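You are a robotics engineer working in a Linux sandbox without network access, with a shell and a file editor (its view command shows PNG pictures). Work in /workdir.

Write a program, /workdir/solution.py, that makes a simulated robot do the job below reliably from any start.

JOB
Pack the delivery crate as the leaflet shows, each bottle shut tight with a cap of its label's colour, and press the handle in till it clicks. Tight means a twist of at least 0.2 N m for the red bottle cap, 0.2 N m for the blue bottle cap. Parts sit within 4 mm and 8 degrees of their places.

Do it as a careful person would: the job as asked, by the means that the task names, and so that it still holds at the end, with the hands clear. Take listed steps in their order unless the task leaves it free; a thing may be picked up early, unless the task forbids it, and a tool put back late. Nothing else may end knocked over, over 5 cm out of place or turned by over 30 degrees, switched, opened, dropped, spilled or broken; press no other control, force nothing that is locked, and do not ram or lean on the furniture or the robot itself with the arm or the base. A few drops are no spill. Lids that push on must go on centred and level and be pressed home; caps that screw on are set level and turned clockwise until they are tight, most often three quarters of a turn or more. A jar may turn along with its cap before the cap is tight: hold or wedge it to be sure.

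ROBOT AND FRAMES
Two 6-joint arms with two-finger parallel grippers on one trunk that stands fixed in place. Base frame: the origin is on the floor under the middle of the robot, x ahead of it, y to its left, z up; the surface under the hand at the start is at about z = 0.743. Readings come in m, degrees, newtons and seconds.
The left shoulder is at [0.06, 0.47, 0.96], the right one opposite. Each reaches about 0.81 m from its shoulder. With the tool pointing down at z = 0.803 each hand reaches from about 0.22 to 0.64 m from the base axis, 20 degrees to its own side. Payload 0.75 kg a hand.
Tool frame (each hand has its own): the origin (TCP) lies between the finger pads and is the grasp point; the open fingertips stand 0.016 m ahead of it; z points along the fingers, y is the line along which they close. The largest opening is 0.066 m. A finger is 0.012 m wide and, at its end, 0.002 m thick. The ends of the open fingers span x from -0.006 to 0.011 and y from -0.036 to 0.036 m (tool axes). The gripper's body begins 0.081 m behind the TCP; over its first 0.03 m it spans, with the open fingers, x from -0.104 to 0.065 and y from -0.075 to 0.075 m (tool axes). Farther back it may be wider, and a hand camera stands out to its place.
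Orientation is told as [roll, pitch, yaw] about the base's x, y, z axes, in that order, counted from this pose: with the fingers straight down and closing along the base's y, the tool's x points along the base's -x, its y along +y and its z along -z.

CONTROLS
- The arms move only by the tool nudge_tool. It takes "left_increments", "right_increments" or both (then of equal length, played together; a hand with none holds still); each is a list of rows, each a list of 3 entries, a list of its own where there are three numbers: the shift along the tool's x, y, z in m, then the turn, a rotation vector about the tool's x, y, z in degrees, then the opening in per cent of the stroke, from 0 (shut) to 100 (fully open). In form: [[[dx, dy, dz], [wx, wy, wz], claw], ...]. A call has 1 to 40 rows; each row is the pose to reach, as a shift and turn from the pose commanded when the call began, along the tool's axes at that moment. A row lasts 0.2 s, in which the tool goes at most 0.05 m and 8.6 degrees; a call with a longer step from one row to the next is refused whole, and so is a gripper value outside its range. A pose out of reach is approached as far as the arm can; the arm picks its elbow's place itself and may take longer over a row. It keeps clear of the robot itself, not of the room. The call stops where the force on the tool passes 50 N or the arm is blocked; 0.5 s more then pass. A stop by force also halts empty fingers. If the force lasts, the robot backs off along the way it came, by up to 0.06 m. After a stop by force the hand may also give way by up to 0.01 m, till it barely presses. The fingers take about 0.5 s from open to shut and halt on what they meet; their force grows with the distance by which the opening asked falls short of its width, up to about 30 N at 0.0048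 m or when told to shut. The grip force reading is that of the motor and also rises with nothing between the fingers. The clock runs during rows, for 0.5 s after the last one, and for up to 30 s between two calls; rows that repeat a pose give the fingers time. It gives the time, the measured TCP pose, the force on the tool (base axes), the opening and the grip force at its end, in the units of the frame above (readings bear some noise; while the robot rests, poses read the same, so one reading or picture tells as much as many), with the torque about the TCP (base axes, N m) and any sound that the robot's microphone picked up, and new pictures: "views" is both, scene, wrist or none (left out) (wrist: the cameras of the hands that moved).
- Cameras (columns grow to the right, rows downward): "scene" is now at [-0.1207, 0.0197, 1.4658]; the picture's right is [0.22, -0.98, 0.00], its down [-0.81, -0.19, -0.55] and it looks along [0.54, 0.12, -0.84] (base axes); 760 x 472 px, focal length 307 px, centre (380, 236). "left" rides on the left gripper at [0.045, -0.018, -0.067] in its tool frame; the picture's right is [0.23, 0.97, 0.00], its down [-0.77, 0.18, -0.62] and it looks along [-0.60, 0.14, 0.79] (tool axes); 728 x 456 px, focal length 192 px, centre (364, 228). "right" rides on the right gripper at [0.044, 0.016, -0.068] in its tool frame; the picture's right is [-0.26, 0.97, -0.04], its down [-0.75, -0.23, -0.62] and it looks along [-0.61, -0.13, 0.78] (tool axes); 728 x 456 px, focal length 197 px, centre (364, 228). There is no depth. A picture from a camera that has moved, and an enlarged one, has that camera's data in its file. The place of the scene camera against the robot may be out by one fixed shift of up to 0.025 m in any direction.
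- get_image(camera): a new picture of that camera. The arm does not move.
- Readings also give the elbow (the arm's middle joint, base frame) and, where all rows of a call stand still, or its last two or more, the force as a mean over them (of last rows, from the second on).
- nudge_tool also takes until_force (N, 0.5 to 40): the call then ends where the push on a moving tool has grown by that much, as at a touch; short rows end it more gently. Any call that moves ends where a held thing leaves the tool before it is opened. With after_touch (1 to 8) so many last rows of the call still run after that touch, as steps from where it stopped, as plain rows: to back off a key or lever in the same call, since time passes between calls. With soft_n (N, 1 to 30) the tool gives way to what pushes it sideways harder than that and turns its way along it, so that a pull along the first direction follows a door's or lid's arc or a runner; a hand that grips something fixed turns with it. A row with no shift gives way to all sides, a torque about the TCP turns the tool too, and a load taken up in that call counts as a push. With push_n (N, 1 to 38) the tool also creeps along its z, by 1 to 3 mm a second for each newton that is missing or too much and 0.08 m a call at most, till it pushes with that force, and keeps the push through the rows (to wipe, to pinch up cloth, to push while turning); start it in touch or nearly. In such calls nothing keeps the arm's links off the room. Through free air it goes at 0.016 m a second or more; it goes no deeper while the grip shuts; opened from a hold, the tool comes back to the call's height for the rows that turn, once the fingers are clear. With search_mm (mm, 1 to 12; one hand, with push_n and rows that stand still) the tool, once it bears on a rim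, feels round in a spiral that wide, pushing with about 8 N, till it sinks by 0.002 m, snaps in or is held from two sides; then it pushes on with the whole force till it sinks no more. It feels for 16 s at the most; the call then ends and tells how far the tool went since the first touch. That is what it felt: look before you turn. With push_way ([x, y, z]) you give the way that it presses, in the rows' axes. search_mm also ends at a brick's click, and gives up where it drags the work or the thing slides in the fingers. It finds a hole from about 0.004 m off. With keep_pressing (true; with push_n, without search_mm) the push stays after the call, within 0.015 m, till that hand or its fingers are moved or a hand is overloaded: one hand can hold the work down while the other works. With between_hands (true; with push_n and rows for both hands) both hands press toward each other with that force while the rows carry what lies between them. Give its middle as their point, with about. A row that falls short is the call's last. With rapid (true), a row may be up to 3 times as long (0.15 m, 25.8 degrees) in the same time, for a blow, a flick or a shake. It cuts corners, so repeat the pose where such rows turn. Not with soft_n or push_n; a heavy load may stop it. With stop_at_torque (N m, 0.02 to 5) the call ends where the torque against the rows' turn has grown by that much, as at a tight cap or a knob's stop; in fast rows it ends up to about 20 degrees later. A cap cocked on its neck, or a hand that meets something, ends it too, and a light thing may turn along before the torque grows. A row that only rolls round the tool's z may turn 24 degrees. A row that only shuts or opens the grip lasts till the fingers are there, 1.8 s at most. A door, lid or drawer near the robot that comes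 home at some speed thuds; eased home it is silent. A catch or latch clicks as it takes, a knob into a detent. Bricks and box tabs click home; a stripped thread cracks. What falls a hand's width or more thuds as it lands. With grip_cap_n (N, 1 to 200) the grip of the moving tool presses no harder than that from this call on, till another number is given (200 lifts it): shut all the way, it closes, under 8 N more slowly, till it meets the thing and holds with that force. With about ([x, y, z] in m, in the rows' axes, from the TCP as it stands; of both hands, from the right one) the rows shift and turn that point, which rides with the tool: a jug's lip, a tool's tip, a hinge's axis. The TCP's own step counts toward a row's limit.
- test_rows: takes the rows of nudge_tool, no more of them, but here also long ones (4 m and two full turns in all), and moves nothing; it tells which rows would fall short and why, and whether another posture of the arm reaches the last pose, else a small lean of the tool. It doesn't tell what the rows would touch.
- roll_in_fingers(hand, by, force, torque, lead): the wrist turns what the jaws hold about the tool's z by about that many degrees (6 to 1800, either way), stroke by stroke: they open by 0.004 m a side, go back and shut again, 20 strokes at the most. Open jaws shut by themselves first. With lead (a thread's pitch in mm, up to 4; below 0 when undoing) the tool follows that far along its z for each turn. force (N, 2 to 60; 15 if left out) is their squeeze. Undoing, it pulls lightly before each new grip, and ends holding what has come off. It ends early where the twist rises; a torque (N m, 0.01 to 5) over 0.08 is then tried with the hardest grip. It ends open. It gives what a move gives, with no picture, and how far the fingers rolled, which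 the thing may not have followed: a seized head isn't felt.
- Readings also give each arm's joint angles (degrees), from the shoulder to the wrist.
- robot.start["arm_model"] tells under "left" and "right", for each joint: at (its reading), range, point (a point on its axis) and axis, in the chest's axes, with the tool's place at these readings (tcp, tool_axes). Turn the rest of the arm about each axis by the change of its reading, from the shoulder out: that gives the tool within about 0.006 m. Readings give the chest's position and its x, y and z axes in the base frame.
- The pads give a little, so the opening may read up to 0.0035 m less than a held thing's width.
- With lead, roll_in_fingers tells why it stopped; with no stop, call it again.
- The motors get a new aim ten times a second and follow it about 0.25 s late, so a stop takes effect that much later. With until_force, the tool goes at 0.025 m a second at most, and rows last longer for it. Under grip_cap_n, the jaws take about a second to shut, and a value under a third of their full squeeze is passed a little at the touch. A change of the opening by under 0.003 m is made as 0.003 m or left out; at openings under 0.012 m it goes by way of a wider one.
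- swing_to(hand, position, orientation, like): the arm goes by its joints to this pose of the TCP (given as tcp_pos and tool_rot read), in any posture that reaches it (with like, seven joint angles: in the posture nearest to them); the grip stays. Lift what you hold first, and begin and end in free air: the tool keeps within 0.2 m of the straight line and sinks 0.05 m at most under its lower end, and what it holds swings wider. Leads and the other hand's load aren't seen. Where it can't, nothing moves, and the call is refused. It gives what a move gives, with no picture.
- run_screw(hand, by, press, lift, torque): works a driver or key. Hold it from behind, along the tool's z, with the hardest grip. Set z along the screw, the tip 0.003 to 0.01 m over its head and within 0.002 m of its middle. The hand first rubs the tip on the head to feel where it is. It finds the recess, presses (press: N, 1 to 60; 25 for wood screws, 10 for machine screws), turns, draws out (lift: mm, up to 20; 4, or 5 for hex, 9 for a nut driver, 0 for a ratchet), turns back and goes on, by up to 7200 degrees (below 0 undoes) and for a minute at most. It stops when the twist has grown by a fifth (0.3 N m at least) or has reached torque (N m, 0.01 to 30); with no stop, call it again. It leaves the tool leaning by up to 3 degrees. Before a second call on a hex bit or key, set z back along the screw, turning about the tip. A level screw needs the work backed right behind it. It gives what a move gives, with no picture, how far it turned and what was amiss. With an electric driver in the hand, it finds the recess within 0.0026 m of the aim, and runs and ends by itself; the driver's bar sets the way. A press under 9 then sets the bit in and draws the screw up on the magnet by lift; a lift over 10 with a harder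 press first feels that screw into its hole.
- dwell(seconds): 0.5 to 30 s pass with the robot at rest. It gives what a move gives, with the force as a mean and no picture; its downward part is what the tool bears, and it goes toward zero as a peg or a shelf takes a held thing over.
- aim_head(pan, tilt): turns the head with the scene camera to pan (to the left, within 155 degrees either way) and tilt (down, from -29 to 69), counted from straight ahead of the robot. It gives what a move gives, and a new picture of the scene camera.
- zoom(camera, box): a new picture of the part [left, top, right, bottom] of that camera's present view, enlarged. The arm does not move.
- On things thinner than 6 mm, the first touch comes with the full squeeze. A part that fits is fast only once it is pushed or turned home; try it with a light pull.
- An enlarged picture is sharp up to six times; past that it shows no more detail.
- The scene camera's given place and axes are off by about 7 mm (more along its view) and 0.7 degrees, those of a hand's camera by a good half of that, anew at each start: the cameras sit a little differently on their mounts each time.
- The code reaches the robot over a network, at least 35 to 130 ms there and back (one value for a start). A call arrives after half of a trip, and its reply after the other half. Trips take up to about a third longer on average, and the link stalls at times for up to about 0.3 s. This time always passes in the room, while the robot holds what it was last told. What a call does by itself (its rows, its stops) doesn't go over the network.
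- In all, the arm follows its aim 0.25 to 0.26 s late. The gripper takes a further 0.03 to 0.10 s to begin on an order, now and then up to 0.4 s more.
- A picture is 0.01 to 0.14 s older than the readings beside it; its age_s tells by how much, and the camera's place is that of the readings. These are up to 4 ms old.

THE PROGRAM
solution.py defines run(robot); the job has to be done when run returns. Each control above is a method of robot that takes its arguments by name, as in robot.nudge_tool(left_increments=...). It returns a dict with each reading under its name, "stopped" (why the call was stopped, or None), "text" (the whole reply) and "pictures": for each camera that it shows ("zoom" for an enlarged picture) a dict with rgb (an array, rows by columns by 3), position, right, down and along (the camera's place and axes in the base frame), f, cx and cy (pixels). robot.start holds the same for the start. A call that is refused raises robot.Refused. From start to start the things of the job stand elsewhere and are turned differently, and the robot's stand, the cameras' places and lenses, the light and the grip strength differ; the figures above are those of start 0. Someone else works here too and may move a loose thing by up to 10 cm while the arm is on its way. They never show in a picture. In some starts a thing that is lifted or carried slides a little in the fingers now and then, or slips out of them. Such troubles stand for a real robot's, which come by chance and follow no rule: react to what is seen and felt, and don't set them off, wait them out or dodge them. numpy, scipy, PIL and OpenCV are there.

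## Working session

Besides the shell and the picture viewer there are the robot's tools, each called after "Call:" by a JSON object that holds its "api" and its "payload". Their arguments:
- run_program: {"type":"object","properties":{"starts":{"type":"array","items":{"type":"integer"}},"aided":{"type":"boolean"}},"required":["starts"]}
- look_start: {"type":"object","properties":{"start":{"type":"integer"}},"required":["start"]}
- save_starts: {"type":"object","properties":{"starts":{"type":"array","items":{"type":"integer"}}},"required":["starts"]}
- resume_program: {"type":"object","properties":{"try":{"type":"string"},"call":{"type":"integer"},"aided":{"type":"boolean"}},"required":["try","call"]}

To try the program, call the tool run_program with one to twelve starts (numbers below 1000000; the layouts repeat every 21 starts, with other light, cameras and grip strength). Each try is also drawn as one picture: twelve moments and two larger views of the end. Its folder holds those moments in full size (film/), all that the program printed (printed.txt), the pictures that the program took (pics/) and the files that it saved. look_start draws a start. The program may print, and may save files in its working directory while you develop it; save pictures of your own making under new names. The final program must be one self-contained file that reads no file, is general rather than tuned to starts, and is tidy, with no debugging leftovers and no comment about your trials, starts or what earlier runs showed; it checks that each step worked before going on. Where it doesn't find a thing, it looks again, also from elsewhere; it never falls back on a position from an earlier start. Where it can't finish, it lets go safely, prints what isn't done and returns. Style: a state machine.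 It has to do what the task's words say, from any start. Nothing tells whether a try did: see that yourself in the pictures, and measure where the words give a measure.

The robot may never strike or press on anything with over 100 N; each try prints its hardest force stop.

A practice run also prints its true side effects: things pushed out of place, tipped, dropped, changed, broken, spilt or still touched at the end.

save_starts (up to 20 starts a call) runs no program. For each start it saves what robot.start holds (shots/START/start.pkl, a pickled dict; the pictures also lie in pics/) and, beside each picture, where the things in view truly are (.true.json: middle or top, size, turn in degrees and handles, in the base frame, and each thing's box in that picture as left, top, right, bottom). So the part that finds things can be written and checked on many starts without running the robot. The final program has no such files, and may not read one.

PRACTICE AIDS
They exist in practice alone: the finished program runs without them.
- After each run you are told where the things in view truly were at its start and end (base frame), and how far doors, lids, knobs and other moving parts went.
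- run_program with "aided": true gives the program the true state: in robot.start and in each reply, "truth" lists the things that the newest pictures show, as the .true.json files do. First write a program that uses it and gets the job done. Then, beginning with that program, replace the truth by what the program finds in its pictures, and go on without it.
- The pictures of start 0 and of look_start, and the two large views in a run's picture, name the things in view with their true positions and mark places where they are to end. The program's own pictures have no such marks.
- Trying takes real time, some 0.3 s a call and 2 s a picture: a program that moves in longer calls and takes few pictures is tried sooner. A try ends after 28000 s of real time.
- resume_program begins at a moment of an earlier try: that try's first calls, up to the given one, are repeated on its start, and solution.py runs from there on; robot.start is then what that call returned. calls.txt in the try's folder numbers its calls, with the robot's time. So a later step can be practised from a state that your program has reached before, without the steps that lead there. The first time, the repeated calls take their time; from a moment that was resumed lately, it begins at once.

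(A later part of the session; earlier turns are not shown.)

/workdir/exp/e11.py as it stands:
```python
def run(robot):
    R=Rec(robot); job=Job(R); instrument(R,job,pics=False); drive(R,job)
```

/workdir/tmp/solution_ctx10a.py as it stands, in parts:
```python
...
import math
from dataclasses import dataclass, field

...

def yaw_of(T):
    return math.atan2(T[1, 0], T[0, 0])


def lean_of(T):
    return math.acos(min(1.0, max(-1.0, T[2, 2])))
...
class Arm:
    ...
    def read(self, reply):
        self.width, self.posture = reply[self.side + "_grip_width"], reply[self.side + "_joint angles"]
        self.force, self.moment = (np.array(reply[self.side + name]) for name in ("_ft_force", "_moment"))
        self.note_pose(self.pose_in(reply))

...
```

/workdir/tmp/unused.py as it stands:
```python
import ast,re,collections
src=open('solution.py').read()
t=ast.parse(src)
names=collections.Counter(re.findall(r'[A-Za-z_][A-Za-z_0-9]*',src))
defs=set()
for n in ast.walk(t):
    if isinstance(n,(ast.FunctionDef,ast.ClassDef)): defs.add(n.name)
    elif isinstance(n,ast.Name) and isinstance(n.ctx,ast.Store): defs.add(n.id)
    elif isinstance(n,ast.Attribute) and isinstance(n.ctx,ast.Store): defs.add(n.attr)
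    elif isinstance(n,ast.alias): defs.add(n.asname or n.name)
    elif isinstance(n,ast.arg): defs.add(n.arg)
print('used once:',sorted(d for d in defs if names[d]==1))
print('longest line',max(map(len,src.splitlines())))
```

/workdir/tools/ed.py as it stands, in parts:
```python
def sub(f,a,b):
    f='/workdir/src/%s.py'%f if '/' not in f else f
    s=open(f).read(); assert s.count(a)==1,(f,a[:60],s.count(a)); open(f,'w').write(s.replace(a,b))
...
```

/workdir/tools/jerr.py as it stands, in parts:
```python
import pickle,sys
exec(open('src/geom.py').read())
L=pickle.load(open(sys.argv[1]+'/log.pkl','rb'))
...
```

```bash
cd /workdir && grep -n "yaw_of" tools/*.py exp/*.py | cut -d: -f1 | sort -u | tr '\n' ' '; echo; grep -n "field\b" tools/common.py exp/rec.py exp/trace.py exp/e11.py; sed -n 1925,2292p solution.py
```

```text
tools/judge.py tools/t17.py tools/t54.py tools/t59.py tools/t74.py 

    def goals_for(self, seat):
        count = seat.shape.symmetry or 24
        return [Frame(upright(*np.multiply(seat.at, self.mm), seat.yaw + 2 * math.pi * k / count), self.host_of(seat))
                for k in range(count)]

    def loose_things(self, shape):
        return [thing for thing in self.place.all_of(shape) if all(thing is not seat.thing for seat in self.seats)]

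    def travel(self, arm, q):
        arm.trim = np.eye(4)
        arm.follow(self.planner.route(arm, q))

    def park(self, arm):
        if not arm.at_home:
            self.travel(arm, arm.home)
            if not arm.load:
                arm.set_jaws(STROKE)

    def hand_at(self, height, shift=0.0, dip=0.0):
        """The hand's pose that holds the load so high over its goal, shifted and dipping toward the goal's x."""
        return shifted(self.carry.goal.pose, Z * height) @ pose(X * shift, rot(Y * dip)) @ inverse(self.arm.load.T)

    def load_offset(self):
        return step_to(self.carry.goal.pose, self.carry.thing.pose)

    def run(self, state):
        setbacks = collections.Counter()
        while state:
            try:
                state = state()
            except TROUBLES as setback:
                print(f"{state.__name__}: {setback}")
                setbacks[self.seat] += 1
                self.planner.failed += [self.carry] * (state in (self.grasp, self.bring, self.enter, self.sink))
                self.giving_up = setbacks[self.seat] >= PATIENCE
                state = self.recover if setbacks[self.seat] < PATIENCE + 3 else self.abandon

    def survey(self):
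        for arm in self.rig.arms:
            arm.follow(arm.sweep(arm.q, arm.home))
        self.place.survey()
        return self.plan

    def unblocking(self, thing):
        """A carry that takes away a small thing, or the crate while it is empty, to make room around a thing; or None."""
        movable = [other for shape in SMALL_THINGS for other in self.loose_things(shape) if other is not thing]
        return self.planner.make_room(thing, movable + [self.place.crate] * (not self.steps[0][0].thing))

    def clearing(self):
        """A carry that frees a cap which would be hard to take once the bottles stand in the crate, or None."""
        place, planner = self.place, self.planner
        if any(seat.thing for seat in self.steps[3]):
            return None
        bottles = [Body(seat.shape, self.goals_for(seat)[0].T, place.crate, place.crate.scale) for seat in self.steps[3]]
        for cap in self.loose_things(CAP[RED]) + self.loose_things(CAP[BLUE]):
            later = [thing for thing in place.obstacles(cap) if thing.shape not in (ICE_PACK, *DIVIDERS, *BOTTLE.values())]
            hemmed_in = len(list(itertools.islice(planner.free_grips(cap, later + bottles), 4))) < 4
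            if hemmed_in and (carry := planner.set_aside(cap, [place.crate]) or self.unblocking(cap)):
                return carry
        return None

    def filling(self, seat, things):
        """The best carry that fills a seat with one of the things or brings one nearer to it, or None."""
        planner, aim = self.planner, (self.goals_for(seat), seat.drop * self.mm)
        carries = [planner.carry(thing, *aim, 6 * (thing.shape in SMALL_THINGS and lean_of(thing.pose) > 20 * DEG)) for thing in things]
        if not any(carry and carry.cost < 4 for carry in carries):
            carries += [planner.relay(thing, *aim, seat.shape not in SMALL_THINGS or lean_of(thing.pose) > 2.5) for thing in things]
        if not any(carries):
            carries = [planner.fetch(thing) or self.unblocking(thing) for thing in things]
        return min(filter(None, carries), key=lambda carry: carry.cost, default=None)

    def plan(self):
        seats = next(filter(None, ([seat for seat in step if not seat.done] for step in self.steps)), None)
        if not seats or self.giving_up:
            return self.inspect
        self.seat = max(seats, key=lambda seat: bool(seat.thing) + min(norm(self.goals_for(seat)[0].pose[:3, 3] - arm.shoulder)
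                                                                       for arm in self.rig.arms))
        if self.seat.thing:
            return self.tighten if self.seat.host else self.press
        self.place.take_stock(self.place.glance())
        if set(self.place.missing()) - self.unfound:
            return self.search
        if strays := self.place.strays():
            fitting = [thing for thing in strays if thing.shape is self.seat.shape]
            self.carry = self.filling(self.seat, fitting) or self.planner.set_aside(strays[0], [self.place.crate])
        else:
            self.carry = self.clearing() or self.filling(self.seat, self.loose_things(self.seat.shape))
        self.seat.rounds += 1
        if not self.carry or self.seat.rounds > 2 * PATIENCE:
            raise Setback(f"no hand can bring the {self.seat.shape.name}")
        return self.approach

    def search(self):
        for arm in self.rig.arms:
            self.park(arm)
        for effort in range(4):
            if self.place.missing() and (effort < 2 or self.seat.shape in self.place.missing()):
                self.place.search(effort)
        self.unfound = set(self.place.missing())
        if not self.loose_things(self.seat.shape):
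            self.unfound = set()
            raise Setback(f"the {self.seat.shape.name} is not in sight")
        return self.plan

    def approach(self):
        arm, thing, grip = self.arm, self.carry.thing, self.carry.grip
        other = self.rig.other(arm)
        if not other.load:
            self.park(other)
            arm.relax()
        arm.opening = grip.opening
        self.travel(arm, arm.joints(backed_off(thing.pose @ grip.T, STANDOFF)))
        level = not other.load and np.abs(thing.pose[2, :3]).max() > math.cos(1 * DEG)
        turn = 3 * DEG * (thing.shape.symmetry > 0 or abs(thing.pose[2, 2]) < 0.5)
        before = thing.skin
        if self.place.sight(arm, thing, sliding(3 * MM, turn, 0.5 * MM) if level else loose(2 * MM, 2 * DEG)) < 0.45:
            if not other.load:
                self.place.lose(thing)
            raise Setback(f"the {thing.shape.name} is not where it was")
        return self.grasp if other.load or np.abs(thing.skin - before).max() < 5 * MM else self.plan

    def grasp(self):
        arm, thing, grip = self.arm, self.carry.thing, self.carry.grip
        T, giver, origin = thing.pose @ grip.T, self.rig.other(arm), Frame(thing.T, thing.parent)
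        arm.glide(backed_off(T, 0.03), T, speed=0.04)
        if not -4.5 * MM < arm.set_jaws(0) - grip.width < 2.5 * MM + 0.012 * (thing.shape is ICE_PACK):
            raise Setback(f"the fingers missed the {thing.shape.name}")
        thing.put(thing.pose, arm.hand)
        thing.T[1, 3] -= apply(thing.T @ grip.T, PAD)[1]
        arm.load = thing
        if giver.load:
            self.let_go(giver, 0.02)
            self.park(giver)
        else:
            arm.glide(*self.planner.lift_off(arm), speed=0.05)
        self.place.sight(arm, thing, slip_spread(thing.shape, True))
        askew = norm((apply(thing.pose @ grip.T, PAD) - apply(arm.hand.T, PAD))[:2]) > 5.5 * MM
        if askew and thing.shape in BOTTLE.values() and lean_of(origin.pose) < 5 * DEG:
            self.carry.goal = origin
            return self.set_down
        return self.bring

    def bring(self):
        self.travel(self.arm, self.arm.joints(self.hand_at(0 if self.carry.onward else self.hover)))
        if self.carry.onward:
            self.carry = self.carry.onward
            return self.approach
        self.tries, self.rig.clicked = 0, False
        return self.enter if self.depth else self.set_down

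    @property
    def depth(self):
        return self.seat.depth * self.mm if self.carry.goal.rides_on(self.place.crate) else 0.0

    @property
    def hover(self):
        return self.depth + 16 * MM

    def look_at_load(self):
        return self.place.sight(self.arm, self.arm.load, slip_spread(self.arm.load.shape), *[self.place.crate] * bool(self.depth))

    def again(self, state, trouble):
        self.tries += 1
        if self.tries >= len(RETRY_SHIFTS):
            raise Setback(f"the {self.carry.thing.shape.name} {trouble}")
        return state

    def set_down(self):
        self.look_at_load()
        self.arm.glide(self.hand_at(0), speed=0.02)
        self.arm.glide(self.hand_at(-1 * MM), speed=0.002, press=3)
        return self.release

    def foot_height(self):
        """How high the highest corner of the load's foot is over the goal."""
        load = self.carry.thing
        foot = load.shape.corners[load.shape.corners[:, 2] < load.shape.low[2] + 1 * MM]
        return load.point(foot)[:, 2].max() - self.carry.goal.pose[2, 3]

    def enter(self):
        """Bring the load's foot past the rim; where it skids over the rim instead, aim to the other side next time.

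        A divider turns in the fingers if its far end catches, so that end leads, clear of its wall."""
        arm, depth = self.arm, self.depth
        self.look_at_load()
        far_end = -math.copysign(arm.load.shape in DIVIDERS, apply(inverse(arm.load.T), PAD)[0])

        def at(height, lead):
            dip = 2.5 * MM * lead * far_end
            T = self.hand_at(depth + height * MM + abs(dip), -1.6 * MM * lead * far_end, dip / arm.load.shape.high[0])
            return shifted(T, -self.skid * RETRY_SHIFTS[self.tries] * MM)

        arm.hover_at(at(10, 1), 0.012)
        arm.hover_at(at(3, 1), 0.012)
        arm.glide(at(-5, 1), at(-7, 0.5), at(-11, 0), speed=0.012)
        self.look_at_load()
        if self.foot_height() < depth - 4.5 * MM:
            return self.sink
        self.skid = unit(self.load_offset()[:3] * (1, 1, 0))
        arm.glide(shifted(arm.hand.T, 0.015 * Z), self.hand_at(self.hover), speed=0.04)
        return self.again(self.enter, "catches on the rim")

    def sink(self):
        """Lower the load in steps till it bears on its seat."""
        arm = self.arm
        for height in np.linspace(self.load_offset()[2], 0, 2 + int(max(0, self.load_offset()[2]) / 0.016))[1:]:
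            arm.glide(self.hand_at(height), speed=0.025)
            if self.load_offset()[2] > height + 6 * MM:
                break
        else:
            arm.glide(self.hand_at(-2 * MM), speed=0.005, press=4)
        self.look_at_load()
        if self.foot_height() < 3 * MM:
            return self.release
        arm.glide(shifted(self.hand_at(self.foot_height() + 5 * MM), rot(Z * 2.4 * self.tries) @ X * 1.5 * MM), speed=0.02)
        return self.again(self.sink, "does not go home")

    def let_go(self, arm, play):
        arm.load = None
        arm.follow([arm.q])
        arm.set_jaws(arm.width + play)
        arm.glide(backed_off(arm.hand.T, STANDOFF), speed=0.06)

    def release(self):
        arm, thing, goal = self.arm, self.carry.thing, self.carry.goal
        thing.put(shifted(goal.pose, Z * max(0, self.load_offset()[2])) if self.depth else self.place.laid_down(thing), goal.parent)
        self.let_go(arm, 0.012)
        if self.depth:
            self.seat.thing, self.seat.done = thing, thing.shape in (ICE_PACK, *DIVIDERS, *BOTTLE.values())
            self.check_seat(arm)
        else:
            self.place.sight(arm, thing, sliding(3 * MM, 3 * DEG))
        return self.plan

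    def tighten(self):
        """Screw a cap down stroke by stroke, leaning on it toward the end so that the crate stays put.

        It is tight when the twist is far over the mark, or over it while the pads slip or the crate turns."""
        cap = self.seat.thing
        arm, first, stroke = self.planner.stroke(cap)

        def at(angle, rise=0.0):
            return pose(cap.point(pinch_point(cap)) + Z * rise, rot(-Z * angle * DEG)) @ first

        def turn(start, end, pitch=0.0, press=0.0):
            angles = np.linspace(start, end, 2 + int(abs(end - start) / 8))[1:]
            arm.follow([arm.joints(at(angle, -pitch * (0.3 + angle / 360))) for angle in angles], press)
            return arm.twist

        def sunk():
            return self.goals_for(self.seat)[0].T[2, 3] - cap.T[2, 3]

        self.park(self.rig.other(arm))
        arm.opening = CAP_OPENING
        self.travel(arm, arm.joints(at(0, 0.025)))
        self.check_seat(arm)
        arm.glide(at(0), speed=0.03)
        crate, friction, turned, stiff, tight = self.place.crate.pose, [], 0, [], False
        while not tight:
            if turned > 900:
                raise Setback(f"the {cap.shape.name} does not get tight")
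            friction.append(turn(0, 5))
            if abs(arm.set_jaws(0) - 35 * self.mm) > 4 * MM:
                raise Setback(f"the fingers missed the {cap.shape.name}")
            angle, twist = 5, 0
            while angle < stroke and not tight:
                pace = 5 if stiff or twist > 0.6 * TIGHT else 12 if turned > 330 or sunk() > 2.8 * MM else 30
                step = min(stroke - angle, pace)
                twist = turn(angle, angle + step, CAP_PITCH, HOLD_DOWN * (pace < 30)) - np.mean(friction)
                angle, turned = angle + step, turned + step
                if twist > 1.15 * TIGHT:
                    stiff.append(twist)
                    self.check_seat(arm)
                    tight = twist > 2.5 * TIGHT or len(stiff) > 9 or step_to(crate, self.place.crate.pose)[5] < -2.5 * DEG
            if arm.press:
                arm.lean(0)
            arm.set_jaws(CAP_OPENING)
            self.check_seat(arm)
            if not tight:
                friction.append(-turn(angle, 0))
        arm.glide(at(angle, 0.025), speed=0.05)
        if sunk() < 1.2 * MM and turned < 250:
            raise Setback(f"the {cap.shape.name} binds before it is down")
        print(f"the {cap.shape.name} is tight at {max(stiff):.2f} N m")
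        self.seat.done = True
        return self.plan

    def press(self):
        """Lean on the handle's bar with the fingertips, harder and harder, till it clicks."""
        handle = self.seat.thing
        arm, touch = self.planner.push(handle, Z * 169.8 * self.mm, 0.01)
        self.park(self.rig.other(arm))
        arm.opening = 0.01
        self.travel(arm, arm.joints(shifted(handle.pose @ touch, 0.02 * Z)))
        self.check_seat(arm)
        for height in (8 * MM, 0):
            arm.glide(shifted(handle.pose @ touch, Z * height), speed=0.02)
        for force in range(10, 43, 4):
            self.seat.done = self.rig.clicked
            arm.lean(force)
            if self.seat.done or norm(step_to(handle.pose @ touch, arm.hand.T)[:3]) > 0.012:
                break
        self.seat.done = self.rig.clicked
        arm.lean(0)
        arm.glide(shifted(arm.hand.T, 0.025 * Z), speed=0.04)
        if not self.seat.done:
            raise Setback("the handle did not click")
        print("the handle has clicked in")
        return self.plan

    def check_seat(self, arm):
        """Look at the thing in the present seat. Where it is gone or stands proud, the seat counts as empty again."""
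        seat, thing = self.seat, self.seat.thing
        shown = self.place.sight(arm, thing, sliding(0.7 * MM, 0.6 * DEG, 2.5 * MM), self.place.crate)
        offset = thing.pose[:3, 3] - self.goals_for(seat)[0].pose[:3, 3]
        if shown < 0.3 or offset[2] > 4 * MM or norm(offset) > (10 if seat.host else 5) * MM:
            seat.thing, seat.done = None, False
            if shown < 0.3:
                self.place.lose(thing)
            raise Setback(f"the {thing.shape.name} does not sit in its place")

    def recover(self):
        """After a setback: take the empty hands away, and put down what is still held."""
        if self.place.ground is None:
            return self.report if self.giving_up else self.survey
        for arm in self.rig.arms:
            if arm.load and arm.set_jaws(0) < 2.5 * MM:
                self.place.lose(arm.load)
                arm.load = None
            if not arm.load and not arm.at_home:
                arm.set_jaws(min(STROKE, arm.width + 0.012))
                arm.glide(backed_off(arm.hand.T, 0.02), speed=0.05)
                self.park(arm)
        for arm in self.rig.arms:
            if arm.load:
                self.carry = self.planner.put_back(arm)
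                return self.bring
        return self.plan

    def abandon(self):
        """The last resort: lower what is held onto whatever lies under it, and take the hands away."""
        for arm in self.rig.arms:
            with contextlib.suppress(*TROUBLES):
                if arm.load:
                    arm.glide(self.planner.landing(arm), speed=0.04)
            with contextlib.suppress(*TROUBLES):
                if not arm.at_home or arm.load:
                    self.let_go(arm, 0.012)
        return self.report

    def inspect(self):
        """With the hands clear, look once more at the parts that show."""
        for arm in self.rig.arms:
            self.park(arm)
        for self.seat in self.steps[4] + self.steps[5]:
            if self.seat.done:
                self.check_seat(self.rig.left)
        return self.report

    def report(self):
        undone = [seat.shape.name for seat in self.seats if not seat.done]
        print("not done: " + ", ".join(undone) if undone else "the crate is packed")


def run(robot):
    job = Job(robot)
    job.run(job.survey)
```

```bash
cd /workdir && PYTHONPATH=tools python3 - <<'EOF'
from ed import sub
sub('geom','from dataclasses import dataclass, field','from dataclasses import dataclass')
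sub('geom','''def yaw_of(T):
    return math.atan2(T[1, 0], T[0, 0])


''','')
s=open('src/geom.py').read()
if not s.startswith('"""'):
    s='''"""Packs the delivery crate: dividers, ice packs, bottles, their caps screwed tight, and the handle pressed in.

Job, at the end of the file, is the state machine. It knows where things are by fitting their shapes to the pictures,
has each grip and way planned around them, and checks each step by sight, grip width, twist or sound."""

'''+s
    open('src/geom.py','w').write(s)
open('tools/common.py','a').write('''

def yaw_of(T):
    return math.atan2(T[1, 0], T[0, 0])
''')
EOF
./build.sh && python3 tmp/unused.py && OMP_NUM_THREADS=1 python3 -c "import solution" && md5sum solution.py && cp solution.py tmp/solution_ctx10a.py && sed -n 1880,1928p solution.py; cat tools/judge.py
```

```text
2293 solution.py
used once: []
longest line 140
edafa4f6878367ea56b92d5f46644d71  solution.py
    depth: float
    drop: float
    host: "Seat" = None
    thing: Body = None
    done: bool = False
    rounds: int = 0


def leaflet():
    """The leaflet's steps in their order, each with its seats."""
    bottles = [Seat(BOTTLE[colour], (48 * end, 30.8 * s, FLOOR), 0, 56, 105) for colour, end in ((RED, -1), (BLUE, 1)) for s in (-1, 1)]
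    return [[Seat(LONG_DIVIDER, (0, 0, FLOOR), 0, 56, 72)],
            [Seat(SHORT_DIVIDER, (17 * s, 0, FLOOR), 90 * DEG, 56, 72) for s in (-1, 1)],
            [Seat(ICE_PACK, (0, 30.8 * s, FLOOR), 90 * DEG, 56, 72) for s in (-1, 1)],
            bottles,
            [Seat(CAP[bottle.shape.colour], (0, 0, 127), 0, 11, 30, bottle) for bottle in bottles],
            [Seat(HANDLE, (0, 0, 27.5), 0, 38, 58)]]


def slip_spread(shape, first=False):
    """How a held thing may lie off its supposed pose, in the tool's axes."""
    flat = np.r_[3 * MM, 0.3 * MM * first, 3 * MM, 0.6 * DEG * first, 4 * DEG, 0.4 * DEG * first]
    return flat if shape in DIVIDERS else np.maximum(flat, loose(0.5 * MM, 2 * DEG))


class Job:
    """The state machine. Each state is a method that gives the next one."""

    def __init__(self, robot):
        self.rig = Rig(robot)
        self.place = Workplace(self.rig)
        self.planner = Planner(self.place)
        self.steps, self.seat, self.carry = leaflet(), None, None
        self.seats, self.giving_up, self.unfound = sum(self.steps, []), False, set()
        self.tries, self.skid = 0, np.zeros(3)

    @property
    def arm(self):
        return self.carry.grip.arm

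    @property
    def mm(self):
        return MM * self.place.crate.scale

    def host_of(self, seat):
        return seat.host.thing if seat.host else self.place.crate

    def goals_for(self, seat):
        count = seat.shape.symmetry or 24
# aided runs: worst offset (mm) and turn (deg) of each kind of part from its place, by the truth at the end
from dev import *
import glob
for run in sorted((os.path.basename(d) for p in sys.argv[1:] for d in glob.glob(f'../runs/{p}*'))):
    L=read_log(run); s=SCALES[int(run.split('start')[1])%21]; T=L[-1][2]['truth']
    H=[t for t in T if 'handle' in t['name']]
    if not H or H[0]['tilt']>5: print(run,'no handle'); continue
    z0=[t for _,_,r in L[:60] for t in r.get('truth') or [] if 'cap' in t['name']][0]['foot_top_z'][0]
    C=upright(*H[0]['centre'][:2],z0,H[0]['yaw']*DEG); red=[t for t in T if 'black' in t['name']][0]
    if apply(inverse(C),red['centre'])[0]>0: C=C@upright(0,0,0,math.pi)
    W=collections.defaultdict(list)
    for seat in sum(leaflet(),[]):
        at=np.add(seat.at,seat.host.at if seat.host else 0)*MM*s; c=[t for t in T if TRUE_SHAPES.get(t['name']) is seat.shape]
        if not c: W[short(seat)].append([99]*3); continue
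        t=min(c,key=lambda t:norm((apply(inverse(C),t['centre'])-at)[:2])); d=apply(inverse(C),t['centre'])-at
        W[short(seat)].append([norm(d[:2])/MM,(t['foot_top_z'][0]-z0-at[2])/MM,max(abs(t['tilt']-180*(seat.shape is SHORT_DIVIDER)),0 if seat.host else abs(wrap(t['yaw']*DEG-yaw_of(C),math.pi/2))/DEG)])
    print(run,' '.join('%s %.1f/%+.0f/%.0f'%(k,*[max(x,key=abs) for x in zip(*v)]) for k,v in W.items()))
```

Call:
{"api": "run_program", "payload": {"starts": [4214,4216,4217,4218,4220,4212,4208,4201]}}

```text
start 4214: the program ran to its end; ended at 1090 s after 1003 calls; force stops 0; side effects: none; picture: runs/048_start4214/film.png
truly, at the start (base frame, m): long divider middle [0.319, 0.245, 0.77], turned 83.0 degrees; short divider middle [0.28, 0.234, 0.77], turned 84.0 degrees; ice pack middle [0.593, 0.1, 0.786], turned -151.0 degrees; short divider middle [0.243, 0.253, 0.77], turned 83.0 degrees; ice pack middle [0.608, 0.301, 0.786], turned 53.0 degrees; black coffee bottle middle [0.293, -0.002, 0.806], turned -28.0 degrees; black coffee bottle middle [0.55, -0.236, 0.806], turned -89.0 degrees; milk coffee bottle middle [0.536, -0.088, 0.806], turned -119.0 degrees; milk coffee bottle middle [0.389, 0.292, 0.806], turned -22.0 degrees; red bottle cap middle [0.299, 0.119, 0.748], turned 54.0 degrees; red bottle cap middle [0.224, 0.057, 0.748], turned -29.0 degrees; blue bottle cap middle [0.446, -0.084, 0.748], turned -51.0 degrees; blue bottle cap middle [0.558, 0.029, 0.748], turned 144.0 degrees; carrying handle middle [0.374, -0.216, 0.75], turned -92.0 degrees; slotted stand middle [0.281, 0.249, 0.75], turned -97.0 degrees; delivery crate middle [0.426, 0.086, 0.772], turned -86.0 degrees
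truly, at the end (base frame, m): short divider middle [0.395, 0.069, 0.774], turned -177.0 degrees; ice pack middle [0.364, 0.083, 0.796], turned -87.0 degrees; short divider middle [0.393, 0.101, 0.774], turned -177.0 degrees; ice pack middle [0.424, 0.087, 0.796], turned 93.0 degrees; black coffee bottle middle [0.421, 0.133, 0.816], turned 1.0 degrees; black coffee bottle middle [0.362, 0.129, 0.816], turned -90.0 degrees; milk coffee bottle middle [0.366, 0.038, 0.816], turned -89.0 degrees; milk coffee bottle middle [0.426, 0.041, 0.816], turned 1.0 degrees; red bottle cap middle [0.362, 0.129, 0.877], turned -159.0 degrees; red bottle cap middle [0.421, 0.133, 0.877], turned -61.0 degrees; blue bottle cap middle [0.426, 0.041, 0.877], turned 135.0 degrees; blue bottle cap middle [0.366, 0.038, 0.877], turned -27.0 degrees; carrying handle middle [0.394, 0.085, 0.849], turned 93.0 degrees; red drip filter middle [0.401, -0.415, 0.77], turned -101.0 degrees; blue drip filter middle [0.267, -0.392, 0.77], turned -127.0 degrees; gold filter lid middle [0.308, -0.494, 0.754], turned -76.0 degrees
the blue cap is tight at 0.64 N m
the blue cap is tight at 0.86 N m
the red cap is tight at 0.81 N m
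the red cap is tight at 0.58 N m
the handle has clicked in
the crate is packed

start 4216: the program ran to its end; ended at 1189 s after 1024 calls; force stops 0; side effects: none; picture: runs/048_start4216/film.png
truly, at the start (base frame, m): long divider middle [0.366, 0.328, 0.759], turned 82.0 degrees; short divider middle [0.312, 0.342, 0.765], turned 75.0 degrees; ice pack middle [0.53, 0.37, 0.781], turned -148.0 degrees; short divider middle [0.276, 0.352, 0.765], turned 75.0 degrees; ice pack middle [0.638, -0.189, 0.781], turned 33.0 degrees; black coffee bottle middle [0.431, 0.326, 0.8], turned -56.0 degrees; black coffee bottle middle [0.29, 0.076, 0.8], turned -90.0 degrees; milk coffee bottle middle [0.513, 0.489, 0.8], turned 2.0 degrees; milk coffee bottle middle [0.562, 0.187, 0.8], turned -110.0 degrees; red bottle cap middle [0.299, 0.212, 0.744], turned -68.0 degrees; red bottle cap middle [0.25, 0.159, 0.744], turned -160.0 degrees; blue bottle cap middle [0.283, 0.486, 0.744], turned 68.0 degrees; blue bottle cap middle [0.514, -0.242, 0.744], turned -13.0 degrees; carrying handle middle [0.401, -0.139, 0.745], turned -90.0 degrees; delivery crate middle [0.44, 0.158, 0.767], turned -80.0 degrees; slotted stand middle [0.312, 0.342, 0.745], turned -105.0 degrees
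truly, at the end (base frame, m): long divider middle [0.439, 0.157, 0.769], turned -82.0 degrees; short divider middle [0.441, 0.142, 0.769], turned -171.0 degrees; ice pack middle [0.468, 0.162, 0.79], turned -81.0 degrees; short divider middle [0.436, 0.173, 0.769], turned -172.0 degrees; ice pack middle [0.41, 0.154, 0.79], turned 99.0 degrees; black coffee bottle middle [0.461, 0.206, 0.81], turned -83.0 degrees; black coffee bottle middle [0.404, 0.198, 0.81], turned 5.0 degrees; milk coffee bottle middle [0.474, 0.118, 0.81], turned -83.0 degrees; milk coffee bottle middle [0.416, 0.109, 0.81], turned -83.0 degrees; red bottle cap middle [0.404, 0.198, 0.869], turned 124.0 degrees; red bottle cap middle [0.461, 0.206, 0.869], turned 36.0 degrees; blue bottle cap middle [0.474, 0.118, 0.869], turned -5.0 degrees; blue bottle cap middle [0.416, 0.109, 0.869], turned -72.0 degrees; carrying handle middle [0.439, 0.158, 0.842], turned 99.0 degrees; blue drip filter middle [0.346, -0.31, 0.767], turned -98.0 degrees; gold filter lid middle [0.391, -0.411, 0.75], turned -59.0 degrees
the blue cap is tight at 0.82 N m
the blue cap is tight at 0.89 N m
the red cap is tight at 0.72 N m
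the red cap is tight at 0.84 N m
the handle has clicked in
the crate is packed

start 4217: the program ran to its end; ended at 1165 s after 1017 calls; force stops 0; side effects: none; picture: runs/048_start4217/film.png
truly, at the start (base frame, m): long divider middle [0.396, 0.295, 0.762], turned 52.0 degrees; short divider middle [0.354, 0.327, 0.767], turned 53.0 degrees; ice pack middle [0.282, 0.178, 0.783], turned -52.0 degrees; short divider middle [0.299, 0.345, 0.762], turned 55.0 degrees; ice pack middle [0.55, -0.155, 0.783], turned -149.0 degrees; black coffee bottle middle [0.434, 0.172, 0.803], turned 95.0 degrees; black coffee bottle middle [0.647, -0.195, 0.803], turned -127.0 degrees; milk coffee bottle middle [0.609, -0.057, 0.803], turned 32.0 degrees; milk coffee bottle middle [0.61, 0.18, 0.803], turned -164.0 degrees; red bottle cap middle [0.262, -0.135, 0.746], turned -25.0 degrees; red bottle cap middle [0.312, 0.028, 0.746], turned -175.0 degrees; blue bottle cap middle [0.649, 0.115, 0.746], turned 167.0 degrees; blue bottle cap middle [0.29, -0.048, 0.746], turned -107.0 degrees; carrying handle middle [0.415, -0.233, 0.748], turned -67.0 degrees; delivery crate middle [0.424, 0.013, 0.769], turned -110.0 degrees; slotted stand middle [0.354, 0.327, 0.748], turned -127.0 degrees
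truly, at the end (base frame, m): ice pack middle [0.451, 0.003, 0.793], turned 69.0 degrees; ice pack middle [0.396, 0.024, 0.793], turned 69.0 degrees; black coffee bottle middle [0.467, 0.045, 0.813], turned 67.0 degrees; black coffee bottle middle [0.412, 0.066, 0.813], turned -114.0 degrees; milk coffee bottle middle [0.381, -0.019, 0.813], turned 66.0 degrees; milk coffee bottle middle [0.435, -0.04, 0.813], turned 158.0 degrees; red bottle cap middle [0.412, 0.066, 0.872], turned -107.0 degrees; red bottle cap middle [0.467, 0.045, 0.872], turned 12.0 degrees; blue bottle cap middle [0.381, -0.019, 0.872], turned -20.0 degrees; blue bottle cap middle [0.435, -0.04, 0.872], turned 114.0 degrees; carrying handle middle [0.424, 0.013, 0.846], turned 69.0 degrees; blue drip filter middle [0.279, -0.424, 0.769], turned -117.0 degrees; slotted stand middle [0.353, 0.328, 0.748], turned -128.0 degrees; red drip filter middle [0.437, -0.424, 0.769], turned -61.0 degrees; gold filter lid middle [0.349, -0.494, 0.753], turned -45.0 degrees; gold drip filter middle [0.554, -0.419, 0.769], turned -84.0 degrees
the red cap is tight at 0.55 N m
the blue cap is tight at 0.77 N m
the blue cap is tight at 0.89 N m
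the red cap is tight at 1.04 N m
the handle has clicked in
the crate is packed

start 4218: the program ran to its end; ended at 1457 s after 1312 calls; force stops 0; side effects: bar lid2 was pushed out of place; bar phin0 was pushed out of place; bar peg0 was pushed out of place; picture: runs/048_start4218/film.png
truly, at the start (base frame, m): long divider middle [0.336, 0.318, 0.762], turned 97.0 degrees; short divider middle [0.298, 0.313, 0.762], turned 97.0 degrees; ice pack middle [0.718, -0.101, 0.778], turned -10.0 degrees; short divider middle [0.26, 0.309, 0.762], turned 97.0 degrees; ice pack middle [0.661, -0.052, 0.778], turned -99.0 degrees; black coffee bottle middle [0.628, 0.279, 0.798], turned -72.0 degrees; black coffee bottle middle [0.612, 0.067, 0.798], turned 47.0 degrees; milk coffee bottle middle [0.433, 0.398, 0.798], turned 85.0 degrees; milk coffee bottle middle [0.497, 0.325, 0.798], turned -107.0 degrees; red bottle cap middle [0.37, 0.071, 0.741], turned -13.0 degrees; red bottle cap middle [0.312, 0.423, 0.741], turned -99.0 degrees; blue bottle cap middle [0.368, 0.155, 0.741], turned -59.0 degrees; blue bottle cap middle [0.399, -0.024, 0.741], turned 168.0 degrees; carrying handle middle [0.444, -0.146, 0.742], turned -70.0 degrees; slotted stand middle [0.298, 0.313, 0.742], turned -83.0 degrees; delivery crate middle [0.498, 0.165, 0.764], turned -85.0 degrees
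truly, at the end (base frame, m): long divider middle [0.499, 0.164, 0.766], turned 94.0 degrees; short divider middle [0.5, 0.148, 0.766], turned 4.0 degrees; ice pack middle [0.469, 0.163, 0.788], turned -86.0 degrees; ice pack middle [0.527, 0.167, 0.788], turned 95.0 degrees; black coffee bottle middle [0.524, 0.212, 0.808], turned -87.0 degrees; black coffee bottle middle [0.466, 0.207, 0.808], turned 91.0 degrees; milk coffee bottle middle [0.531, 0.121, 0.808], turned 3.0 degrees; milk coffee bottle middle [0.472, 0.117, 0.808], turned -177.0 degrees; red bottle cap middle [0.524, 0.212, 0.868], turned -143.0 degrees; red bottle cap middle [0.466, 0.207, 0.868], turned 25.0 degrees; blue bottle cap middle [0.531, 0.121, 0.868], turned 79.0 degrees; blue bottle cap middle [0.472, 0.117, 0.868], turned 53.0 degrees; carrying handle middle [0.498, 0.164, 0.841], turned 94.0 degrees; blue drip filter middle [0.404, -0.348, 0.764], turned -96.0 degrees; slotted stand middle [0.296, 0.314, 0.742], turned -83.0 degrees; gold filter lid middle [0.442, -0.424, 0.747], turned -117.0 degrees
bring: the right arm was stopped: stopped in row 19 (right hand): the held thing left the tool; the commanded pose is now the measured one
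bring: the left arm was stopped: stopped in row 1 (left hand): the held thing left the tool; the commanded pose is now the measured one
bring: the left arm was stopped: stopped in row 4 (left hand): the held thing left the tool; the commanded pose is now the measured one
the blue cap is tight at 0.66 N m
the blue cap is tight at 0.80 N m
the red cap is tight at 0.84 N m
the red cap is tight at 0.73 N m
the handle has clicked in
the crate is packed

start 4220: the program ran to its end; ended at 1197 s after 1072 calls; force stops 0; side effects: none; picture: runs/048_start4220/film.png
truly, at the start (base frame, m): long divider middle [0.475, 0.278, 0.762], turned 86.0 degrees; short divider middle [0.438, 0.281, 0.762], turned 86.0 degrees; ice pack middle [0.632, -0.346, 0.778], turned -88.0 degrees; short divider middle [0.4, 0.284, 0.762], turned 86.0 degrees; ice pack middle [0.712, 0.17, 0.778], turned 34.0 degrees; black coffee bottle middle [0.594, 0.364, 0.798], turned -125.0 degrees; black coffee bottle middle [0.677, -0.262, 0.798], turned -1.0 degrees; milk coffee bottle middle [0.357, -0.048, 0.798], turned 81.0 degrees; milk coffee bottle middle [0.597, -0.11, 0.798], turned -151.0 degrees; red bottle cap middle [0.314, 0.047, 0.741], turned 90.0 degrees; red bottle cap middle [0.608, 0.252, 0.741], turned -152.0 degrees; blue bottle cap middle [0.547, -0.204, 0.741], turned 83.0 degrees; blue bottle cap middle [0.356, 0.114, 0.741], turned -172.0 degrees; carrying handle middle [0.345, -0.208, 0.742], turned -95.0 degrees; slotted stand middle [0.438, 0.281, 0.742], turned -94.0 degrees; bamboo leg middle [0.455, -0.701, 0.741], turned -146.0 degrees
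truly, at the end (base frame, m): long divider middle [0.501, 0.073, 0.766], turned 88.0 degrees; ice pack middle [0.471, 0.073, 0.787], turned -92.0 degrees; ice pack middle [0.531, 0.072, 0.787], turned 88.0 degrees; black coffee bottle middle [0.532, 0.117, 0.807], turned 176.0 degrees; black coffee bottle middle [0.473, 0.119, 0.807], turned 85.0 degrees; milk coffee bottle middle [0.528, 0.026, 0.807], turned 88.0 degrees; milk coffee bottle middle [0.469, 0.029, 0.807], turned -94.0 degrees; red bottle cap middle [0.532, 0.117, 0.867], turned 23.0 degrees; red bottle cap middle [0.473, 0.119, 0.867], turned 137.0 degrees; blue bottle cap middle [0.469, 0.029, 0.867], turned 73.0 degrees; blue bottle cap middle [0.528, 0.026, 0.867], turned 48.0 degrees; carrying handle middle [0.5, 0.073, 0.84], turned 88.0 degrees; red drip filter middle [0.378, -0.384, 0.76], turned -100.0 degrees; blue drip filter middle [0.275, -0.366, 0.76], turned -100.0 degrees; blue filter lid middle [0.347, -0.507, 0.747], turned -72.0 degrees; gold filter lid middle [0.232, -0.463, 0.747], turned -66.0 degrees
the blue cap is tight at 0.76 N m
the blue cap is tight at 0.53 N m
the red cap is tight at 0.62 N m
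the red cap is tight at 0.55 N m
the handle has clicked in
the crate is packed

start 4212: the program ran to its end; ended at 1245 s after 949 calls; force stops 0; side effects: crate ice0 on the floor; picture: runs/048_start4212/film.png
truly, at the start (base frame, m): long divider middle [0.374, 0.38, 0.776], turned 111.0 degrees; short divider middle [0.356, 0.368, 0.776], turned 114.0 degrees; ice pack middle [0.632, 0.024, 0.791], turned 63.0 degrees; short divider middle [0.323, 0.353, 0.776], turned 114.0 degrees; ice pack middle [0.475, 0.329, 0.791], turned -61.0 degrees; black coffee bottle middle [0.703, 0.23, 0.811], turned -156.0 degrees; black coffee bottle middle [0.367, 0.205, 0.811], turned 56.0 degrees; milk coffee bottle middle [0.544, 0.431, 0.811], turned -170.0 degrees; milk coffee bottle middle [0.659, -0.115, 0.811], turned -73.0 degrees; red bottle cap middle [0.447, -0.029, 0.755], turned 130.0 degrees; red bottle cap middle [0.404, 0.053, 0.755], turned -4.0 degrees; blue bottle cap middle [0.684, 0.096, 0.755], turned -81.0 degrees; blue bottle cap middle [0.367, 0.002, 0.755], turned -71.0 degrees; carrying handle middle [0.468, -0.17, 0.756], turned -83.0 degrees; slotted stand middle [0.356, 0.368, 0.756], turned -66.0 degrees; delivery crate middle [0.53, 0.194, 0.778], turned -116.0 degrees
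truly, at the end (base frame, m): long divider middle [0.488, 0.196, 0.779], turned 64.0 degrees; short divider middle [0.481, 0.181, 0.779], turned 153.0 degrees; ice pack middle [0.302, 0.202, 0.019], turned -44.0 degrees; short divider middle [0.495, 0.21, 0.779], turned 153.0 degrees; ice pack middle [0.514, 0.184, 0.801], turned -116.0 degrees; black coffee bottle middle [0.703, 0.23, 0.811], turned -156.0 degrees; black coffee bottle middle [0.367, 0.205, 0.811], turned 56.0 degrees; milk coffee bottle middle [0.544, 0.431, 0.811], turned -170.0 degrees; milk coffee bottle middle [0.659, -0.115, 0.811], turned -73.0 degrees; red bottle cap middle [0.447, -0.029, 0.755], turned 130.0 degrees; red bottle cap middle [0.404, 0.053, 0.755], turned -4.0 degrees; blue bottle cap middle [0.359, -0.053, 0.755], turned -70.0 degrees; blue bottle cap middle [0.367, 0.002, 0.755], turned -71.0 degrees; carrying handle middle [0.468, -0.17, 0.756], turned -83.0 degrees; slotted stand middle [0.354, 0.367, 0.756], turned -66.0 degrees; blue drip filter middle [0.449, -0.32, 0.775], turned -83.0 degrees
search: the ice pack is not in sight
search: the ice pack is not in sight
search: the ice pack is not in sight
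search: the ice pack is not in sight
search: the ice pack is not in sight
search: the ice pack is not in sight
not done: ice pack, red bottle, red bottle, blue bottle, blue bottle, red cap, red cap, blue cap, blue cap, handle

start 4208: the program ran to its end; ended at 328 s after 257 calls; force stops 0; side effects: none; picture: runs/048_start4208/film.png
truly, at the start (base frame, m): long divider middle [0.474, 0.322, 0.766], turned -110.0 degrees; short divider middle [0.435, 0.336, 0.766], turned 70.0 degrees; ice pack middle [0.686, 0.198, 0.784], turned -112.0 degrees; short divider middle [0.396, 0.35, 0.766], turned -110.0 degrees; ice pack middle [0.651, 0.297, 0.784], turned 4.0 degrees; black coffee bottle middle [0.655, -0.054, 0.806], turned 112.0 degrees; black coffee bottle middle [0.546, -0.164, 0.806], turned -92.0 degrees; milk coffee bottle middle [0.632, 0.035, 0.806], turned -133.0 degrees; milk coffee bottle middle [0.325, -0.023, 0.806], turned -104.0 degrees; red bottle cap middle [0.63, 0.152, 0.743], turned 143.0 degrees; red bottle cap middle [0.368, 0.163, 0.743], turned -96.0 degrees; blue bottle cap middle [0.283, -0.087, 0.743], turned -35.0 degrees; blue bottle cap middle [0.373, 0.074, 0.743], turned -50.0 degrees; carrying handle middle [0.391, -0.19, 0.744], turned -103.0 degrees; slotted stand middle [0.435, 0.336, 0.744], turned -110.0 degrees; delivery crate middle [0.496, 0.079, 0.768], turned -97.0 degrees
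truly, at the end (base frame, m): long divider middle [0.497, 0.077, 0.77], turned 82.0 degrees; short divider middle [0.495, 0.06, 0.77], turned 172.0 degrees; ice pack middle [0.686, 0.198, 0.784], turned -112.0 degrees; short divider middle [0.525, 0.249, 0.737], turned -152.0 degrees; ice pack middle [0.651, 0.297, 0.784], turned 4.0 degrees; black coffee bottle middle [0.655, -0.054, 0.806], turned 112.0 degrees; black coffee bottle middle [0.546, -0.164, 0.806], turned -92.0 degrees; milk coffee bottle middle [0.632, 0.035, 0.806], turned -133.0 degrees; milk coffee bottle middle [0.325, -0.023, 0.806], turned -104.0 degrees; red bottle cap middle [0.334, 0.251, 0.743], turned 0.0 degrees; red bottle cap middle [0.368, 0.163, 0.743], turned -96.0 degrees; blue bottle cap middle [0.283, -0.087, 0.743], turned -35.0 degrees; blue bottle cap middle [0.373, 0.074, 0.743], turned -50.0 degrees; carrying handle middle [0.391, -0.19, 0.744], turned -103.0 degrees; blue drip filter middle [0.288, -0.349, 0.765], turned -114.0 degrees; red drip filter middle [0.421, -0.374, 0.765], turned -72.0 degrees
bring: the left arm was stopped: stopped in row 18 (left hand): the held thing left the tool; the commanded pose is now the measured one
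plan: no hand can bring the short divider
plan: no hand can bring the short divider
plan: no hand can bring the short divider
plan: no hand can bring the short divider
plan: no hand can bring the short divider
not done: short divider, ice pack, ice pack, red bottle, red bottle, blue bottle, blue bottle, red cap, red cap, blue cap, blue cap, handle

start 4201: the program ran to its end; ended at 1289 s after 1052 calls; force stops 0; side effects: none; picture: runs/048_start4201/film.png
truly, at the start (base frame, m): long divider middle [0.448, 0.368, 0.777], turned 105.0 degrees; short divider middle [0.406, 0.357, 0.777], turned 105.0 degrees; ice pack middle [0.597, -0.172, 0.795], turned 27.0 degrees; short divider middle [0.364, 0.346, 0.777], turned 105.0 degrees; ice pack middle [0.555, -0.292, 0.795], turned 161.0 degrees; black coffee bottle middle [0.671, 0.17, 0.818], turned 15.0 degrees; black coffee bottle middle [0.681, -0.125, 0.818], turned -81.0 degrees; milk coffee bottle middle [0.653, 0.02, 0.818], turned 153.0 degrees; milk coffee bottle middle [0.612, 0.342, 0.818], turned 130.0 degrees; red bottle cap middle [0.336, 0.035, 0.753], turned 28.0 degrees; red bottle cap middle [0.388, 0.237, 0.753], turned 63.0 degrees; blue bottle cap middle [0.289, -0.184, 0.753], turned -21.0 degrees; blue bottle cap middle [0.538, 0.219, 0.753], turned 165.0 degrees; carrying handle middle [0.425, -0.2, 0.754], turned -89.0 degrees; slotted stand middle [0.406, 0.357, 0.754], turned -75.0 degrees; delivery crate middle [0.482, 0.066, 0.779], turned -78.0 degrees
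truly, at the end (base frame, m): long divider middle [0.482, 0.065, 0.781], turned 102.0 degrees; short divider middle [0.485, 0.048, 0.781], turned 12.0 degrees; ice pack middle [0.448, 0.059, 0.806], turned 103.0 degrees; short divider middle [0.478, 0.083, 0.781], turned 12.0 degrees; ice pack middle [0.515, 0.073, 0.806], turned 101.0 degrees; black coffee bottle middle [0.504, 0.123, 0.829], turned 10.0 degrees; black coffee bottle middle [0.439, 0.109, 0.829], turned -82.0 degrees; milk coffee bottle middle [0.459, 0.008, 0.829], turned -170.0 degrees; milk coffee bottle middle [0.525, 0.022, 0.829], turned 100.0 degrees; red bottle cap middle [0.504, 0.123, 0.897], turned -51.0 degrees; red bottle cap middle [0.439, 0.109, 0.897], turned -64.0 degrees; blue bottle cap middle [0.459, 0.008, 0.897], turned 138.0 degrees; blue bottle cap middle [0.525, 0.022, 0.897], turned 99.0 degrees; carrying handle middle [0.482, 0.066, 0.866], turned 101.0 degrees; blue drip filter middle [0.311, -0.398, 0.774], turned -112.0 degrees; red drip filter middle [0.463, -0.378, 0.774], turned -67.0 degrees
the blue cap is tight at 0.83 N m
the blue cap is tight at 1.04 N m
the red cap is tight at 1.43 N m
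the red cap is tight at 1.12 N m
the handle has clicked in
the crate is packed
```

```bash
cd /workdir; for s in 4214 4216 4217 4220 4201; do rm -rf runs/048_start$s/pics; done; ls runs/048_start4212 runs/048_start4212/film; ls runs/048_start4212/pics | wc -l; head -20 runs/048_start4212/calls.txt
```

```text
runs/048_start4212:
calls.txt
film
film.png
pics
printed.txt
solution.py

runs/048_start4212/film:
00_0s.png
01_33s.png
02_69s.png
03_158s.png
04_223s.png
05_308s.png
06_423s.png
07_591s.png
08_774s.png
09_954s.png
10_1118s.png
11_1245s.png
922
1 0.8 s swing_to
2 4.0 s nudge_tool
3 4.8 s swing_to
4 9.0 s nudge_tool
5 10.3 s aim_head
6 11.4 s dwell
7 11.5 s get_image
8 11.6 s get_image
9 11.7 s get_image
10 11.8 s zoom
11 11.9 s zoom
12 12.0 s zoom
13 12.1 s zoom
14 12.2 s zoom
15 14.6 s nudge_tool
16 15.7 s dwell
17 15.8 s get_image
18 18.8 s nudge_tool
19 19.9 s dwell
20 20.0 s get_image
```

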